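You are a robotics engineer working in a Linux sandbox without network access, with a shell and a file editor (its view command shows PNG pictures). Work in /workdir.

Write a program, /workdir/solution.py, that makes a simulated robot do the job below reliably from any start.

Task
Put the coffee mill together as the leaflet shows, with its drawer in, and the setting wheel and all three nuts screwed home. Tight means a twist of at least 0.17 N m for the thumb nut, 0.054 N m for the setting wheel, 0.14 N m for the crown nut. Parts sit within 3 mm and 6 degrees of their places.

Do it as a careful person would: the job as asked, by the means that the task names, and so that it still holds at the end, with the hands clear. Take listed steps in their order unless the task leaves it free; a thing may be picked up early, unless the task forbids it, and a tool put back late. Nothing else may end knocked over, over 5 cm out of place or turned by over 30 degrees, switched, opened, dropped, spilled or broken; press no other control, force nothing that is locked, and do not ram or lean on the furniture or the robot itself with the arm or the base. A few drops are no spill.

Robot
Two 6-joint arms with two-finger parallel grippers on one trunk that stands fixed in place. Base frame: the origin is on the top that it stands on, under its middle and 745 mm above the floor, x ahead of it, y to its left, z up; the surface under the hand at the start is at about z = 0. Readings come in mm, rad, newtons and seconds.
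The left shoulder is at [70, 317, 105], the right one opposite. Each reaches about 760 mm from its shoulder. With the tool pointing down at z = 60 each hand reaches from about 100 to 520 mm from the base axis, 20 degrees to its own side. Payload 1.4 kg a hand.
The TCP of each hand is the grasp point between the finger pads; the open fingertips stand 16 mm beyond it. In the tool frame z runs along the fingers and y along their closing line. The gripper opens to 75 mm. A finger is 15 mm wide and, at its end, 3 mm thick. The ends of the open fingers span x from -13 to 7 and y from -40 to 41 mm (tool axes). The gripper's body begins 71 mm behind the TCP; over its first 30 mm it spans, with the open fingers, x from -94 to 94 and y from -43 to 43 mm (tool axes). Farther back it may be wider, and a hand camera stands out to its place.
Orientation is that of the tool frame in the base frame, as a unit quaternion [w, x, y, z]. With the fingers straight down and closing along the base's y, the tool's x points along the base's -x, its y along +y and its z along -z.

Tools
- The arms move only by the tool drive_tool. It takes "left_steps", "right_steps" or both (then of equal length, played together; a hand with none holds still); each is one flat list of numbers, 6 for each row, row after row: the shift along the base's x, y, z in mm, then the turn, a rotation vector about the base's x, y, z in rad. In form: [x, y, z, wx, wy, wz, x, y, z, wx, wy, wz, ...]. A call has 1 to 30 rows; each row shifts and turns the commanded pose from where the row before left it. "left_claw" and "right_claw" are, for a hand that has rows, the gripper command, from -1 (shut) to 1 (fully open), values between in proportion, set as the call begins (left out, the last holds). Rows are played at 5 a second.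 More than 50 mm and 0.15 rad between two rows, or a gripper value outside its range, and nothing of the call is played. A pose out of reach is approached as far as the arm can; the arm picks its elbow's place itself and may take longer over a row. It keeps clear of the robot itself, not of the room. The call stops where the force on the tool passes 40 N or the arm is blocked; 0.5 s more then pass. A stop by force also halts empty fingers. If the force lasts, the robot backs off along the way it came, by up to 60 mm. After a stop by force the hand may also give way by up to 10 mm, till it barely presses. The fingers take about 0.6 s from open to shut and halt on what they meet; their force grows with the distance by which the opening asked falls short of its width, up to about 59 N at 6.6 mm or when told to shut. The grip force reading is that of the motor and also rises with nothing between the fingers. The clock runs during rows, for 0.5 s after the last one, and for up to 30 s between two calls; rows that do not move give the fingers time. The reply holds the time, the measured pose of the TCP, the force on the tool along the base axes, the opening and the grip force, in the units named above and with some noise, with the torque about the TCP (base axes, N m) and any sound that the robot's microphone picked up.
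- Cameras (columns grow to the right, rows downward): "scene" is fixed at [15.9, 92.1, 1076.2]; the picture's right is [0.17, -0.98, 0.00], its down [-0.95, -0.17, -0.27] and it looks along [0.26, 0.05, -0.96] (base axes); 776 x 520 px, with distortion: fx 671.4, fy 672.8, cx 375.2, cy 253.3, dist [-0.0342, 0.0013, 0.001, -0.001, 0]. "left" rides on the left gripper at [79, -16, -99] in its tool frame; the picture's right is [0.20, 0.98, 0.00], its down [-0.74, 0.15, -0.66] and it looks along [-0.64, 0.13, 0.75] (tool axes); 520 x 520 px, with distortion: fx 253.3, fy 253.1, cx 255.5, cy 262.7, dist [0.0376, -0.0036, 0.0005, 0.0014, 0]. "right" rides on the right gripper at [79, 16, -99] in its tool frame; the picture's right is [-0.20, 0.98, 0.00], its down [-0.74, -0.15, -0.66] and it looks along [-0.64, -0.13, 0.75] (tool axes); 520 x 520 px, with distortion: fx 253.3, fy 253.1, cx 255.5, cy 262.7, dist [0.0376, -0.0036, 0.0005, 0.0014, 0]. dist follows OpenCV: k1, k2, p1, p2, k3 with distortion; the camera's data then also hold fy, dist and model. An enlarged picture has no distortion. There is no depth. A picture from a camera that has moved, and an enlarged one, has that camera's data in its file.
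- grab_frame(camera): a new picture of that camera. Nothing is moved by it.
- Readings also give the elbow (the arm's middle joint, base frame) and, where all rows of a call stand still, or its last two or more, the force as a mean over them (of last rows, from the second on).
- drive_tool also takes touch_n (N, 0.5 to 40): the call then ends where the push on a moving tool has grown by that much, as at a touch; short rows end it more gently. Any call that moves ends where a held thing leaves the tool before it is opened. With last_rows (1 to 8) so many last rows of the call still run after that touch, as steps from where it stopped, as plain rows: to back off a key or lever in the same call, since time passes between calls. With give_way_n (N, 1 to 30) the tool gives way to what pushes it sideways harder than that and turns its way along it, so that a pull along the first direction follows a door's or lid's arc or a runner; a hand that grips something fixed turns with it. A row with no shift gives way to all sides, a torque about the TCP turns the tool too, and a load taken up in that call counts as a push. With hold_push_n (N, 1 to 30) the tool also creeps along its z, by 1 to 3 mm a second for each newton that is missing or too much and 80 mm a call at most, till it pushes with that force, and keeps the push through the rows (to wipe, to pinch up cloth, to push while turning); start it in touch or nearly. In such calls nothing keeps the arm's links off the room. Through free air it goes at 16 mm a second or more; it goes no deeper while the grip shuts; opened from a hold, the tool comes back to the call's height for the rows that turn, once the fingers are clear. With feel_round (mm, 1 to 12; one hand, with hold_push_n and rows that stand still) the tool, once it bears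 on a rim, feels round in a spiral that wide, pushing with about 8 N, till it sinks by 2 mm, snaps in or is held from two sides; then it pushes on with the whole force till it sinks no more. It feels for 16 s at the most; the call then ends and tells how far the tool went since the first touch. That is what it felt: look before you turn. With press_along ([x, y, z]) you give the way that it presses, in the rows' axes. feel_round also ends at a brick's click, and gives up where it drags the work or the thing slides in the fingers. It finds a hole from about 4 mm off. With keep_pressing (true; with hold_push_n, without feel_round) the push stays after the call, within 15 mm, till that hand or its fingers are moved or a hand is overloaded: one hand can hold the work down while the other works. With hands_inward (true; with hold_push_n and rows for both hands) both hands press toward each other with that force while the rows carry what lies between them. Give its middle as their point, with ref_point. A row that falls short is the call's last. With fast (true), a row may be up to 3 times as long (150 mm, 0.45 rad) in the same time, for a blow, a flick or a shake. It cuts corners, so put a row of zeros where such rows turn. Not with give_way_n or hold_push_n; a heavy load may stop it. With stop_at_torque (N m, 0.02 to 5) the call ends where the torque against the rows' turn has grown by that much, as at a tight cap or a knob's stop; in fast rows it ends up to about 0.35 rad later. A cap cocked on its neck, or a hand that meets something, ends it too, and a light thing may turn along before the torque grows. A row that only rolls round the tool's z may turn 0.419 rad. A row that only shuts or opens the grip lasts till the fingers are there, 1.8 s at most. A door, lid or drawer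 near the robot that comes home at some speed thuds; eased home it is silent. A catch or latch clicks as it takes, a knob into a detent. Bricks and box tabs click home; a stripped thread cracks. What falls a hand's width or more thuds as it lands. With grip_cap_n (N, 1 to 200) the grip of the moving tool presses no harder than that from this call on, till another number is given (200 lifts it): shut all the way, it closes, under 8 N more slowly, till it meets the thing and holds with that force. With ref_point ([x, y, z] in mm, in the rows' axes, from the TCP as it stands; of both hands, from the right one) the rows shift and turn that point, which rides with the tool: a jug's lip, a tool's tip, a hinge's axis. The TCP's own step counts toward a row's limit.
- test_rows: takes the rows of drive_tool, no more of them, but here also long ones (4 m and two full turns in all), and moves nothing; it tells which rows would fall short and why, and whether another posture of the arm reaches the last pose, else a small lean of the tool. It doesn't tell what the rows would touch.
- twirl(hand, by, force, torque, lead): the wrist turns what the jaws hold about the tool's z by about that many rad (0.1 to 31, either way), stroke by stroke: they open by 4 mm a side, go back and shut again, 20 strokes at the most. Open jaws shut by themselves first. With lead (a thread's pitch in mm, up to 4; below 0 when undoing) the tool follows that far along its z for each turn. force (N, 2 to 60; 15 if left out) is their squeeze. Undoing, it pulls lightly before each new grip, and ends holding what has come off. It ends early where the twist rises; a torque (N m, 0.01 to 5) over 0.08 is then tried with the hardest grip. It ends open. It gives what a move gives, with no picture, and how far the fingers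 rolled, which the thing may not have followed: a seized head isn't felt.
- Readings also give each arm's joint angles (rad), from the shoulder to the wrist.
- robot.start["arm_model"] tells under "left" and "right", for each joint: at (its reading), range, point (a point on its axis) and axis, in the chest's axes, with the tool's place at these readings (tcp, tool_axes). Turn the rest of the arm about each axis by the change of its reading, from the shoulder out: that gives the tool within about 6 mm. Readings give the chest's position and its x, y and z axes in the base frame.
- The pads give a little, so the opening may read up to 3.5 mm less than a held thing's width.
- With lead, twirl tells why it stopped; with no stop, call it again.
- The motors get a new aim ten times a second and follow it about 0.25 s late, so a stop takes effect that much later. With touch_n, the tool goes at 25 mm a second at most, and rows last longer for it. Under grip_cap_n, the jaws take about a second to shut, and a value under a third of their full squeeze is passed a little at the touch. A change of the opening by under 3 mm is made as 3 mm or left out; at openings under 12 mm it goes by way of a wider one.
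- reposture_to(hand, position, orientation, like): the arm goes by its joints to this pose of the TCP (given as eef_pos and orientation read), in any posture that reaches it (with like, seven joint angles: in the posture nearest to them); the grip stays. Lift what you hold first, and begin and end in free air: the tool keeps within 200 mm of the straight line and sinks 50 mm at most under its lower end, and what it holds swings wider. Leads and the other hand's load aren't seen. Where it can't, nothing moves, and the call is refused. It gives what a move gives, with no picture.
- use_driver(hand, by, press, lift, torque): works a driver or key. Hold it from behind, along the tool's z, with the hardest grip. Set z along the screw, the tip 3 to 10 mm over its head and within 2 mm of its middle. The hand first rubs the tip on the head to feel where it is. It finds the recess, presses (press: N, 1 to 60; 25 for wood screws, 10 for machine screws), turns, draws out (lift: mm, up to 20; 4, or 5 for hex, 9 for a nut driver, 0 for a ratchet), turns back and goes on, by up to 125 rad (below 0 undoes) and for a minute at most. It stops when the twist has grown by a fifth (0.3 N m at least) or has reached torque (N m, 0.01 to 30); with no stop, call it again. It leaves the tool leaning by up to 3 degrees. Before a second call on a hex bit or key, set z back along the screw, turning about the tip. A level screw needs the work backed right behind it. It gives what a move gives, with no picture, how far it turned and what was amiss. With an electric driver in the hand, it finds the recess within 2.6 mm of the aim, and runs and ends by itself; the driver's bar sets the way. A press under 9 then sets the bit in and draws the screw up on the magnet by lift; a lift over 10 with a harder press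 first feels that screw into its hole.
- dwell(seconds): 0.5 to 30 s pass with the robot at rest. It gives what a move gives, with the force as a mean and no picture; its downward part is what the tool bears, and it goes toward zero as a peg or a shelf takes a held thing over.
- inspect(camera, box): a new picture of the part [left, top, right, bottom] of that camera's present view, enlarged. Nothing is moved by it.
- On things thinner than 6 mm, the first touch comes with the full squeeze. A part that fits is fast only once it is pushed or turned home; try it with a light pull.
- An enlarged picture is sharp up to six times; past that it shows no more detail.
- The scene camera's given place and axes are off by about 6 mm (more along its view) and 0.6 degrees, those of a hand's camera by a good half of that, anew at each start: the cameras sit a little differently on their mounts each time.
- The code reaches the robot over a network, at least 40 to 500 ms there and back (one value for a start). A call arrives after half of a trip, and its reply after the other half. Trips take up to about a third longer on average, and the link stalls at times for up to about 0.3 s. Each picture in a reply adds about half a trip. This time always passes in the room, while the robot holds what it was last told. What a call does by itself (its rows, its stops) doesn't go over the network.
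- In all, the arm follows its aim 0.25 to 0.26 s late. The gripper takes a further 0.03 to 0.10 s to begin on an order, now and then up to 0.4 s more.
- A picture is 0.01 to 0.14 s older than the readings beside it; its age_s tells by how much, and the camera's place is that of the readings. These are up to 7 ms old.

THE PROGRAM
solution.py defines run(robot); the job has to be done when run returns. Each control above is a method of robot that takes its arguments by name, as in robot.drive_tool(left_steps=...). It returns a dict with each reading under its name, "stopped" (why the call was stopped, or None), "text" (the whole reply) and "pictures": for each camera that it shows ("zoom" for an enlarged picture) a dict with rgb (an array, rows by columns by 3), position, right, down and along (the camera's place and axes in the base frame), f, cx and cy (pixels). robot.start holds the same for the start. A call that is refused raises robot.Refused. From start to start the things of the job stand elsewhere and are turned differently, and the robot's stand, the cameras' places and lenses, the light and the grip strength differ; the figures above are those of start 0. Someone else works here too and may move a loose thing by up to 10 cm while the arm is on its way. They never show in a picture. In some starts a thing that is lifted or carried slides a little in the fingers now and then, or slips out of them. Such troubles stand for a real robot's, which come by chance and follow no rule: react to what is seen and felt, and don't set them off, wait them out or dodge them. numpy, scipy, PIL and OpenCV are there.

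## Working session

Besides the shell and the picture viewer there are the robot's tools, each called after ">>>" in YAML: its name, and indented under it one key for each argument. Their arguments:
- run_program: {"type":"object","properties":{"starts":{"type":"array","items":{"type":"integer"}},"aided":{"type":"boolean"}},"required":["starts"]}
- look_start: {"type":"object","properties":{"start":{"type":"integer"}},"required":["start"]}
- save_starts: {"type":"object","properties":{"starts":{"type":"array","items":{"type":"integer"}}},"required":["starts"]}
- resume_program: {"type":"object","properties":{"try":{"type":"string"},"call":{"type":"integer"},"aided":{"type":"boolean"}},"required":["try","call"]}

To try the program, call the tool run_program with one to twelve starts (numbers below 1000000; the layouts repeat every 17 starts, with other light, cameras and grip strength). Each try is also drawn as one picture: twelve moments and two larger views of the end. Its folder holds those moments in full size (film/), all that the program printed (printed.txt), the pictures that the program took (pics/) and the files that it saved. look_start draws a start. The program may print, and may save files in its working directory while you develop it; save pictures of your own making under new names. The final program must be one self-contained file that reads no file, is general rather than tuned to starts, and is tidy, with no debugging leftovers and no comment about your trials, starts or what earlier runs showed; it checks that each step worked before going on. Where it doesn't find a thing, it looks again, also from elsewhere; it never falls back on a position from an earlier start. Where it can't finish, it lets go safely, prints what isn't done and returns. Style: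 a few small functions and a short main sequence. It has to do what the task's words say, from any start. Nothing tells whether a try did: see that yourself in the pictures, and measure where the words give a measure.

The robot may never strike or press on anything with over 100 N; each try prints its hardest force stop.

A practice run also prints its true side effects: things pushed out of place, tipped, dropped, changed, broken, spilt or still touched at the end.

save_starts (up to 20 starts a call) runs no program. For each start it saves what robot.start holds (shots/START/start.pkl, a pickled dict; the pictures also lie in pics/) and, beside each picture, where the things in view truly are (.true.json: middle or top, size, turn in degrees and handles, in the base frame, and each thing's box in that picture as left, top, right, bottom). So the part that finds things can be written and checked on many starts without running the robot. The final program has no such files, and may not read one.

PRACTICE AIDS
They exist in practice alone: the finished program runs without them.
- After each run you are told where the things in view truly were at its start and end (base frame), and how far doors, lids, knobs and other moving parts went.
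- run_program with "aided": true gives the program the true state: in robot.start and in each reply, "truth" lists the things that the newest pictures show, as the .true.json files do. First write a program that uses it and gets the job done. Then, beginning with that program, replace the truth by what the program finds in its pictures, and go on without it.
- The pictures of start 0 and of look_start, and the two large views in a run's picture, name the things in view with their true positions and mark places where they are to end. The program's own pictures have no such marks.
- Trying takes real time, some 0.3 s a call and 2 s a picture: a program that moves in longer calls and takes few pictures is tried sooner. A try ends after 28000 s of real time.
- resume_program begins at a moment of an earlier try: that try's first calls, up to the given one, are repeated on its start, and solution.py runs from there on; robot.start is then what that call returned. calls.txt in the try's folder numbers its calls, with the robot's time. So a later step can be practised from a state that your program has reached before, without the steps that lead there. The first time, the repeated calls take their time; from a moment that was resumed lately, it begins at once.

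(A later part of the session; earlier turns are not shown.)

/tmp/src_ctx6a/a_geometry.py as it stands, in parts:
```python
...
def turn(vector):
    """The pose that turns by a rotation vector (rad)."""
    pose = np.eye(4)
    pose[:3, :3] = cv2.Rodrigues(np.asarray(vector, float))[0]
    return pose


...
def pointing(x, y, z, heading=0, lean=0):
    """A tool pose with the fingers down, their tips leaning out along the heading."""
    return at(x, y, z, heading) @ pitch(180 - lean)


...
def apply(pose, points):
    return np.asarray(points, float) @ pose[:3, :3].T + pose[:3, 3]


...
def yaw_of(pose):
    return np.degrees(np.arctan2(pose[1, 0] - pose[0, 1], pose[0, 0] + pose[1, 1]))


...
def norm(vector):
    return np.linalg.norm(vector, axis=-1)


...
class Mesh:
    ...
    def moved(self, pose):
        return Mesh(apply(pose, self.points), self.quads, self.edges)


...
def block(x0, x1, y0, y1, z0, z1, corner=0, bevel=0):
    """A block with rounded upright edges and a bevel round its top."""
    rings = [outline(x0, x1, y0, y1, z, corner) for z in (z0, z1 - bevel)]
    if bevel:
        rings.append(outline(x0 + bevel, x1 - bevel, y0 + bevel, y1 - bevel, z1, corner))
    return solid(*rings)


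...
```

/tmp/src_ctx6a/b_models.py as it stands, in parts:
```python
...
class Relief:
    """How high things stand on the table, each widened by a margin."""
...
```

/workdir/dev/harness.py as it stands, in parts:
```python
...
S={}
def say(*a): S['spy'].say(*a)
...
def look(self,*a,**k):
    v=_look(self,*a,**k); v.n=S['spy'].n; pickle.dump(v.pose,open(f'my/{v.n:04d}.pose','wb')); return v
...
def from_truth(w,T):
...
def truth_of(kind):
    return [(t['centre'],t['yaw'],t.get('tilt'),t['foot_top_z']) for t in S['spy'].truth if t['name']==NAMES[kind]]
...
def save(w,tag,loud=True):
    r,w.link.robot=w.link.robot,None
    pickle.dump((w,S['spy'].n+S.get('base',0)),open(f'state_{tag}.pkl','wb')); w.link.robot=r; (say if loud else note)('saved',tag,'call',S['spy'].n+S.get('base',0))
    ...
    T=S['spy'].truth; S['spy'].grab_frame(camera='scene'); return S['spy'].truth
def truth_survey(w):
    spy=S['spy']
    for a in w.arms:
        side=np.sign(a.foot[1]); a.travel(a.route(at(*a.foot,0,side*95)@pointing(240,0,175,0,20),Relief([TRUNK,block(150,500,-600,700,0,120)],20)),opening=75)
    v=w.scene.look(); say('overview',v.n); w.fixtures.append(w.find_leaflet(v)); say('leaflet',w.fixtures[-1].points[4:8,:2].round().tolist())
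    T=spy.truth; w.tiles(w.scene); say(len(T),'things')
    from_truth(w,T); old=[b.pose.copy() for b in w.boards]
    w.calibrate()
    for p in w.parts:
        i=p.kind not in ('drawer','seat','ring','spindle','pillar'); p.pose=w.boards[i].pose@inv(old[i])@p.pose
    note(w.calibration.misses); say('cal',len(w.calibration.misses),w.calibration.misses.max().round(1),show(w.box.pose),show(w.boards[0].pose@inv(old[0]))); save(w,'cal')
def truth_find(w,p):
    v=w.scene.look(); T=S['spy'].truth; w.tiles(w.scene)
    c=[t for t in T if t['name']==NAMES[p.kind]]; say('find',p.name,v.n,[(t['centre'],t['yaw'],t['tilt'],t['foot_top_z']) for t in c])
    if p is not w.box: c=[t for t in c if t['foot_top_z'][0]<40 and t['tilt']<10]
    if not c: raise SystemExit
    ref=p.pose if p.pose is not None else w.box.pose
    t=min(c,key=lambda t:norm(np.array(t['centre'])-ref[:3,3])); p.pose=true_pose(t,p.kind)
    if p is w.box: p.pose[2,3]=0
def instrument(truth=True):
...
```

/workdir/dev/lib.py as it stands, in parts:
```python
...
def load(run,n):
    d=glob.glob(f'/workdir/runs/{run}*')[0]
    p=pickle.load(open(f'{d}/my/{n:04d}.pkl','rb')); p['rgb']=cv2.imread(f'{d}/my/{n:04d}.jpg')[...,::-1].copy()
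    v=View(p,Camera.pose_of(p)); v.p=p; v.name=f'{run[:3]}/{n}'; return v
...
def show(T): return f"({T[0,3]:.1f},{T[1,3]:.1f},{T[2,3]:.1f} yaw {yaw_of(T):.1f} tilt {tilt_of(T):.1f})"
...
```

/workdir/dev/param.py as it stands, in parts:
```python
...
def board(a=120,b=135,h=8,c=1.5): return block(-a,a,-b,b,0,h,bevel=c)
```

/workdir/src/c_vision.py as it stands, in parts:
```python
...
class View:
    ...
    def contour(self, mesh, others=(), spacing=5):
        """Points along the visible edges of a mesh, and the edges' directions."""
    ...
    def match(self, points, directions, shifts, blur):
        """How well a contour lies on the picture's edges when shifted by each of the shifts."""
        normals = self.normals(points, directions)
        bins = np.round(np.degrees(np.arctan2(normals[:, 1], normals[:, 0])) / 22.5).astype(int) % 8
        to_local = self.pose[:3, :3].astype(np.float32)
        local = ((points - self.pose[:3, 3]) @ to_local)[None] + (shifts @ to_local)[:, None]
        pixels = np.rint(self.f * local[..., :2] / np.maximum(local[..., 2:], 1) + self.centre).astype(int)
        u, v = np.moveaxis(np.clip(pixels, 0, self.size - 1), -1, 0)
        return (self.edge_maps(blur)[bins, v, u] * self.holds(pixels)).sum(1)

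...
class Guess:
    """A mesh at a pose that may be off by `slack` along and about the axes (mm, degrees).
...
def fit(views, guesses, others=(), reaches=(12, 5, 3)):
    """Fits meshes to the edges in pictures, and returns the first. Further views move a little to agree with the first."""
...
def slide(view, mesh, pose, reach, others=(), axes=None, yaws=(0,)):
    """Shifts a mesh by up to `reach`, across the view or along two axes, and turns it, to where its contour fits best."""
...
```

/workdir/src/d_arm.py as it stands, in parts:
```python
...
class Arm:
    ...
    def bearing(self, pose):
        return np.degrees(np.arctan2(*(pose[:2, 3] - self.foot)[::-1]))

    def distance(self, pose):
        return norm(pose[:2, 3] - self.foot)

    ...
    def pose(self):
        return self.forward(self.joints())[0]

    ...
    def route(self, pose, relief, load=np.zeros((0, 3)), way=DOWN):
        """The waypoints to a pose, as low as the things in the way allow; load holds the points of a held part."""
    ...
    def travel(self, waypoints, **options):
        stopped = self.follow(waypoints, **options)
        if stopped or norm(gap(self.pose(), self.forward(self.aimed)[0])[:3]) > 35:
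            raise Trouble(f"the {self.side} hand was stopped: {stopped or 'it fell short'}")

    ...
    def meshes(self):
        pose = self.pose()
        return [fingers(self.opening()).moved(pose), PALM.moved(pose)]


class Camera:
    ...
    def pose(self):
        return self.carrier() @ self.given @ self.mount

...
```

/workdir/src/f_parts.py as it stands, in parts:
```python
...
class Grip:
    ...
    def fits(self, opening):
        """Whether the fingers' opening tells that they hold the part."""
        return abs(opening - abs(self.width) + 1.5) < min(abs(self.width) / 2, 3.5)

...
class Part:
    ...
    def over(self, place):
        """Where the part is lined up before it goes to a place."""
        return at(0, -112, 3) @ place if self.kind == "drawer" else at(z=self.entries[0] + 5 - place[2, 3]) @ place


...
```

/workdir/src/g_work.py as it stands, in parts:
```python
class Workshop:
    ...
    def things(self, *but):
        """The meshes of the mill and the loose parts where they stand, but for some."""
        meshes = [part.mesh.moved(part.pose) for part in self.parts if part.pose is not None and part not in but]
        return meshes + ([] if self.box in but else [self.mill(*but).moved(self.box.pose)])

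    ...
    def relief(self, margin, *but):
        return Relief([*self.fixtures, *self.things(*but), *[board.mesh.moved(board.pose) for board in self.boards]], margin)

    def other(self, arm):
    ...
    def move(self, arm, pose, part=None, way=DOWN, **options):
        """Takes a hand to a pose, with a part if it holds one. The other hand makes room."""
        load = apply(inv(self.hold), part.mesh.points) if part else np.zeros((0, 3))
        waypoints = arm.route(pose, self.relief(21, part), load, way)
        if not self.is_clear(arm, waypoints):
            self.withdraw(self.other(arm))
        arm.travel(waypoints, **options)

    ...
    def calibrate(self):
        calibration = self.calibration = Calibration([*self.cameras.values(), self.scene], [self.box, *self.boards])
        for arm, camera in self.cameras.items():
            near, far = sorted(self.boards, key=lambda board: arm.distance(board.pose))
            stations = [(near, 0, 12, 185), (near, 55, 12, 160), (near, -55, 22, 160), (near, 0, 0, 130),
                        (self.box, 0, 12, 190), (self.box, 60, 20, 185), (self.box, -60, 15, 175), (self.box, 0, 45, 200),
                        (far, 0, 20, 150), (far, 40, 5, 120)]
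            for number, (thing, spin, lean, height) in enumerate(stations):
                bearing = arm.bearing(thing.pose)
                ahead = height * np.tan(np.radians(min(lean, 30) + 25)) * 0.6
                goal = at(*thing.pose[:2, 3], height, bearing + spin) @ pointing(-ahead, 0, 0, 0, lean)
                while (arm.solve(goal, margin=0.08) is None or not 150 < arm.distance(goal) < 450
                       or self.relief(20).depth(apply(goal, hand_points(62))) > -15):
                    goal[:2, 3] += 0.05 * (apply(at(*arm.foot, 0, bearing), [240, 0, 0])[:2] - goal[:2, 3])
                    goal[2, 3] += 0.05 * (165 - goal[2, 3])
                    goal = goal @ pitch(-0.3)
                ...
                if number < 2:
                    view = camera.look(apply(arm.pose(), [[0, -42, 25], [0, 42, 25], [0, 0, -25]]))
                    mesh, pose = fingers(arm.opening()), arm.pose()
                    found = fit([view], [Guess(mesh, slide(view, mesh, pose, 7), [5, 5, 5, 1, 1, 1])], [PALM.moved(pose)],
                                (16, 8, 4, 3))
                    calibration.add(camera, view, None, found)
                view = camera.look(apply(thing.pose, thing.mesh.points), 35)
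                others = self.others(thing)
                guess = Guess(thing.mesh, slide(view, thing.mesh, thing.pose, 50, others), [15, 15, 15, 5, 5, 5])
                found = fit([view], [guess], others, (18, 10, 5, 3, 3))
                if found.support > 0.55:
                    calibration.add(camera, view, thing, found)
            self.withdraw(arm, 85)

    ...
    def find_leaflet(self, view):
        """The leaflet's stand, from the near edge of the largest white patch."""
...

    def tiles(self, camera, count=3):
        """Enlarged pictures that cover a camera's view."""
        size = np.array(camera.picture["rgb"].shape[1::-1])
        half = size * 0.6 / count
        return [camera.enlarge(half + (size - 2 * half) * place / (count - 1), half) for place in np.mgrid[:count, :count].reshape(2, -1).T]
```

```bash
cd /workdir && python - <<'E'
def sub(path,old,new,count=1):
    s=open(path).read(); assert old in s,(path,old); open(path,'w').write(s.replace(old,new,count))
C='src/c_vision.py'
sub(C,'''        """How well a contour lies on the picture's edges when shifted by each of the shifts."""''','''        """How well a contour lies on the picture's edges when shifted by each of the shifts, or rows of shifts."""''')
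sub(C,'''        local = ((points - self.pose[:3, 3]) @ to_local)[None] + (shifts @ to_local)[:, None]
''','''        local = np.float32((points - self.pose[:3, 3]) @ to_local) + np.float32(shifts @ to_local).reshape(len(shifts), -1, 3)
''')
s=open(C).read()
s+='''

def swivel(view, mesh, pose, others=()):
    """Turns a mesh about the camera, by up to 9 degrees about each of its axes, to where its contour fits best."""
    eye, best = view.pose[:3, 3], (0, np.zeros(3))
    points, directions = view.contour(mesh.moved(pose), others, spacing=9)
    for twist in np.arange(-9, 9.1, 1.5):
        turns = np.radians(np.insert(np.mgrid[-9:9.1:0.5, -9:9.1:0.5].reshape(2, -1).T, 2, twist, 1)) @ view.pose[:3, :3].T
        scores = view.match(points, directions, np.cross(turns[:, None], points - eye), 5) * (1 - 5 * norm(turns) ** 2)
        best = max(best, (scores.max(), turns[scores.argmax()]), key=lambda pair: pair[0])
    return at(*eye) @ turn(best[1]) @ at(*-eye) @ pose
'''
open(C,'w').write(s)
E
cat > dev/t.py <<'E'
from lib import *
import re,time
for s in (112,115,103,106):
    w,n=pickle.load(open(f'/workdir/runs/044_start{s}/state_cal.pkl','rb'))
    L=[(int(m[1]),m[2]) for m in re.finditer(r'\[(\d+)\]   fit calibrate \[\d+\]  (board|box)',open(f'/workdir/runs/044_start{s}/fits.txt').read())]
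    row=[]
    for n,kind in L:
        v=load(f'044_start{s}',n); side=v.p['camera']; arm=w.arms[side=='right']; w.link.readings=v.p['read']
        cam=w.cameras[arm]; good=cam.pose(); raw=v.pose
        thing=w.box if kind=='box' else min(w.boards,key=lambda b:norm(b.pose[:2,3]-good[:2,3]))
        hands=[m.moved(raw@inv(good)) for m in arm.meshes()]
        start=at(*np.random.randn(2)*7,0,np.random.randn()*1.5)@np.eye(4); start=at(*start[:2,3])@thing.pose@at(yaw=yaw_of(start))
        res=[]
        for how in (lambda:slide(v,thing.mesh,start,50,hands),lambda:swivel(v,thing.mesh,start,hands)):
            t=time.time(); g=fit([v],[Guess(thing.mesh,how(),[15,15,15,5,5,5])],hands,(18,10,5,3,3))
            e=gap(thing.pose,good@inv(v.pose)@g.pose); res.append(f'{norm(e[:3]):.0f}/{np.degrees(norm(e[3:])):.1f}/{g.support:.2f}')
        row.append(f'{n}{kind[2]}({np.degrees(norm(gap(raw,good)[3:])):.0f}) '+' '.join(res))
    print(s,round(time.time()-t,1),' | '.join(row))
E
cd dev && OPENBLAS_NUM_THREADS=1 python t.py
```

```text
112 0.1 15a(4) 1/0.3/0.81 1/0.3/0.80 | 18a(4) 1/0.4/0.80 1/0.4/0.80 | 21a(5) 1/0.1/0.91 1/0.1/0.91 | 23a(4) 10/7.6/0.73 7/3.7/0.67 | 25x(4) 0/0.1/0.73 0/0.1/0.73 | 27x(3) 1/0.2/0.89 1/0.2/0.89 | 30x(4) 1/1.4/0.64 2/0.3/0.80 | 32x(3) 1/0.6/0.75 1/0.6/0.76 | 34a(4) 1/0.5/0.75 1/0.5/0.74 | 36a(4) 49/0.2/0.30 1/0.9/0.94 | 42a(7) 36/8.2/0.50 0/0.1/0.86 | 45a(7) 2/0.7/0.64 1/0.3/0.74 | 48a(7) 56/6.3/0.31 1/0.2/0.81 | 50a(7) 1/0.5/0.88 2/0.6/0.87 | 52x(7) 1/0.2/0.79 1/0.2/0.80 | 54x(7) 1/0.1/0.90 1/0.1/0.90 | 57x(7) 5/3.2/0.51 1/0.2/0.85 | 60x(7) 3/0.3/0.86 3/0.3/0.86 | 62a(7) 38/9.5/0.00 38/9.5/0.00 | 64a(7) 36/7.7/0.00 36/7.7/0.00
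115 0.1 16a(3) 8/2.0/0.73 1/0.4/0.80 | 19a(3) 20/3.5/0.50 9/4.6/0.69 | 21a(2) 2/0.4/0.75 2/0.4/0.74 | 23a(3) 29/2.8/0.60 30/3.8/0.54 | 25x(2) 1/0.2/0.78 1/0.2/0.78 | 27x(3) 2/0.3/0.79 2/0.3/0.79 | 29x(2) 2/0.3/0.86 2/0.4/0.86 | 31x(2) 1/0.3/0.73 1/0.3/0.73 | 33a(2) 23/3.1/0.00 23/3.1/0.00 | 35a(2) 27/3.0/0.00 27/3.0/0.00 | 40a(4) 15/5.1/0.62 1/0.2/0.87 | 43a(4) 16/10.9/0.60 3/1.8/0.87 | 45a(6) 3/0.5/0.78 3/0.5/0.79 | 47a(5) 26/0.6/0.52 23/6.7/0.62 | 49x(5) 0/0.3/0.86 0/0.3/0.85 | 51x(4) 2/0.3/0.86 2/0.3/0.86 | 53x(5) 1/0.2/0.77 1/0.2/0.76 | 55x(4) 1/0.4/0.81 1/0.4/0.82 | 57a(4) 18/4.4/0.67 19/1.3/0.69 | 59a(4) 37/4.2/0.00 37/4.2/0.00
103 0.3 16a(2) 0/0.2/0.79 0/0.2/0.78 | 19a(3) 12/7.1/0.73 11/6.6/0.74 | 21a(2) 31/1.0/0.65 1/0.3/0.81 | 23a(2) 17/5.3/0.61 18/4.2/0.53 | 25x(2) 1/0.1/0.81 1/0.2/0.81 | 27x(3) 0/0.2/0.81 0/0.2/0.81 | 29x(2) 2/0.2/0.90 2/0.2/0.90 | 31x(2) 2/0.1/0.79 2/0.1/0.80 | 33a(1) 27/2.7/0.00 27/2.7/0.00 | 35a(2) 13/1.8/0.00 13/1.8/0.00 | 40a(2) 1/0.3/0.82 1/0.3/0.82 | 43a(2) 8/3.6/0.70 1/0.6/0.80 | 45a(2) 1/0.2/0.77 1/0.2/0.77 | 47a(2) 13/3.8/0.68 0/0.1/0.88 | 49x(3) 1/0.3/0.80 1/0.3/0.80 | 51x(2) 1/0.0/0.81 1/0.0/0.81 | 53x(3) 0/0.3/0.70 0/0.3/0.70 | 55x(3) 1/0.1/0.79 1/0.1/0.79 | 57a(3) 19/3.7/0.64 3/0.1/0.65 | 59a(3) 25/0.5/0.53 2/1.2/0.73
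106 0.1 15a(3) 1/0.0/0.77 8/2.8/0.71 | 18a(3) 1/0.4/0.79 1/0.4/0.79 | 20a(4) 1/0.6/0.85 1/0.5/0.85 | 22a(3) 6/3.1/0.65 6/3.1/0.65 | 24x(3) 1/0.1/0.70 1/0.1/0.70 | 26x(2) 1/0.1/0.84 1/0.1/0.83 | 29x(3) 2/0.2/0.81 2/0.3/0.81 | 31x(3) 3/0.7/0.78 3/0.7/0.78 | 33a(2) 2/0.7/0.74 2/0.8/0.74 | 35a(3) 1/0.8/0.95 1/0.8/0.95 | 41a(3) 1/0.4/0.83 17/5.8/0.66 | 44a(3) 1/0.2/0.77 1/0.2/0.77 | 46a(3) 13/3.8/0.62 1/0.5/0.75 | 48a(3) 1/0.2/0.92 1/0.1/0.92 | 50x(3) 0/0.1/0.84 0/0.1/0.84 | 52x(4) 1/0.2/0.90 2/0.2/0.90 | 54x(3) 1/0.3/0.82 1/0.3/0.82 | 56x(2) 2/0.2/0.84 2/0.2/0.84 | 58a(3) 30/3.7/0.00 30/3.7/0.00 | 60a(3) 33/2.5/0.00 33/2.5/0.00
```

```bash
cd /workdir && python - <<'E'
def sub(path,old,new,count=1):
    s=open(path).read(); assert old in s,(path,old); open(path,'w').write(s.replace(old,new,count))
G='src/g_work.py'; H='dev/harness.py'
sub(G,'''            stations = [(near, 0, 12, 185), (near, 55, 12, 160), (near, -55, 22, 160), (near, 0, 0, 130),
                        (self.box, 0, 12, 190), (self.box, 60, 20, 185), (self.box, -60, 15, 175), (self.box, 0, 45, 200),
                        (far, 0, 20, 150), (far, 40, 5, 120)]
''','''            stations = [(self.box, 0, 12, 190), (self.box, 60, 20, 185), (self.box, 0, 45, 200), (self.box, -60, 15, 175),
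                        (far, 0, 20, 150), (far, 40, 5, 120),
                        (near, 55, 12, 160), (near, 0, 12, 185), (near, -55, 22, 160), (near, 0, 0, 130)]
''')
sub(G,'''                guess = Guess(thing.mesh, slide(view, thing.mesh, thing.pose, 50, others), [15, 15, 15, 5, 5, 5])
                found = fit([view], [guess], others, (18, 10, 5, 3, 3))
''','''                if thing is self.box:
                    guess = Guess(thing.mesh, swivel(view, thing.mesh, thing.pose, others), [15, 15, 15, 5, 5, 5])
                else:
                    start = slide(view, thing.mesh, thing.pose, 30, others, np.eye(4), (-2, 0, 2))
                    guess = Guess(thing.mesh, start, [6, 6, 4, 1.2, 1.2, 2])
                found = fit([view], [guess], others, (18, 10, 5, 3, 3))
''')
sub(G,'''        return Relief([*self.fixtures, *self.things(*but), *[board.mesh.moved(board.pose) for board in self.boards]], margin)
''','''        """The things in the way; while parts are missing, the boards count as tall as the tallest part."""
        tall = 107 * (sum(part.pose is None and part.place is None for part in self.parts) > 1)
        boards = [board.mesh.moved(at(z=tall) @ board.pose) for board in self.boards]
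        return Relief([*self.fixtures, *self.things(*but), *boards], margin)
''')
sub(G,'''    def tiles(self, camera, count=3):''','''    def overlook(self, spot, spin=0):
        """Takes the nearer hand over a spot of the table. Returns its camera."""
        arm = min(self.arms, key=lambda arm: arm.distance(spot))
        reach = np.clip(arm.distance(spot) - 20, 200, 330)
        self.move(arm, arm.over(at(*arm.foot, 0, arm.bearing(spot)) @ pointing(reach, 0, 150, spin, 32), 45), opening=FULL_OPENING)
        return self.cameras[arm]

    def tiles(self, camera, count=2):''')
s=open(H).read()
a=s.index('def truth_survey'); b=s.index('def truth_find')
s=s[:a]+'''def truth_survey(w):
    spy=S['spy']; w.scene.look()
    for a in w.arms:
        side=np.sign(a.foot[1]); a.travel(a.route(at(*a.foot,0,side*95)@pointing(240,0,175,0,20),Relief([TRUNK,block(150,500,-600,700,0,120)],20)),opening=75)
    v=w.scene.look(); say('overview',v.n); w.fixtures.append(w.find_leaflet(v)); say('leaflet',w.fixtures[-1].points[4:8,:2].round().tolist())
    T=spy.truth; w.tiles(w.scene); say(len(T),'things')
    from_truth(w,T); old=[b.pose.copy() for b in w.boards]; poses=[p.pose for p in w.parts]
    for p in w.parts: p.pose=None
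    w.calibrate()
    for p,pose in zip(w.parts,poses):
        i=p.kind not in ('drawer','seat','ring','spindle','pillar'); p.pose=w.boards[i].pose@inv(old[i])@pose
    say('cal',w.calibration.misses.round().astype(int),show(w.box.pose),show(w.boards[0].pose@inv(old[0])))
    data=[]
    for b in w.boards:
        for spin in (40,0):
            c=w.overlook(b.pose,spin); data.append(([c.look().n]+[t.n for t in w.tiles(c)],w.hands()))
        data.append(([c.look(apply(p.pose,p.mesh.points),25).n for p in w.parts if norm(p.pose[:2,3]-b.pose[:2,3])<170],w.hands()))
    pickle.dump(data,open('data.pkl','wb')); save(w,'cal')
'''+s[b:]
s=s.replace('''    if not c: raise SystemExit''','''    if not c:
        w.overlook(p.pose if p.pose is not None else w.box.pose).look(); say(truth_of(p.kind)); raise SystemExit''')
open(H,'w').write(s)
E
grep -n "def find\|self.find(" src/g_work.py; cd dev && python -c "from harness import *"
(while true; do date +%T; free -m | sed -n 2p; ps -eo rss,pcpu,cmd --sort=-rss | head -3 | cut -c1-100; sleep 300; done > /tmp/mem.log 2>&1 &)
```

```text
679:        self.find(self.box)
681:            self.find(part)
683:    def find_leaflet(self, view):
```

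```bash
cd /workdir && df -h . | tail -1; du -sh runs; du -sh runs/044_start112/*/; rm -rf runs/0[0-3]*/pics runs/04[0-4]*/pics; du -sh runs
```

```text
/dev/vda        252G  3.5G   78G   5% /
2.0G	runs
4.3M	runs/044_start112/film/
60M	runs/044_start112/my/
137M	runs/044_start112/pics/
915M	runs
```

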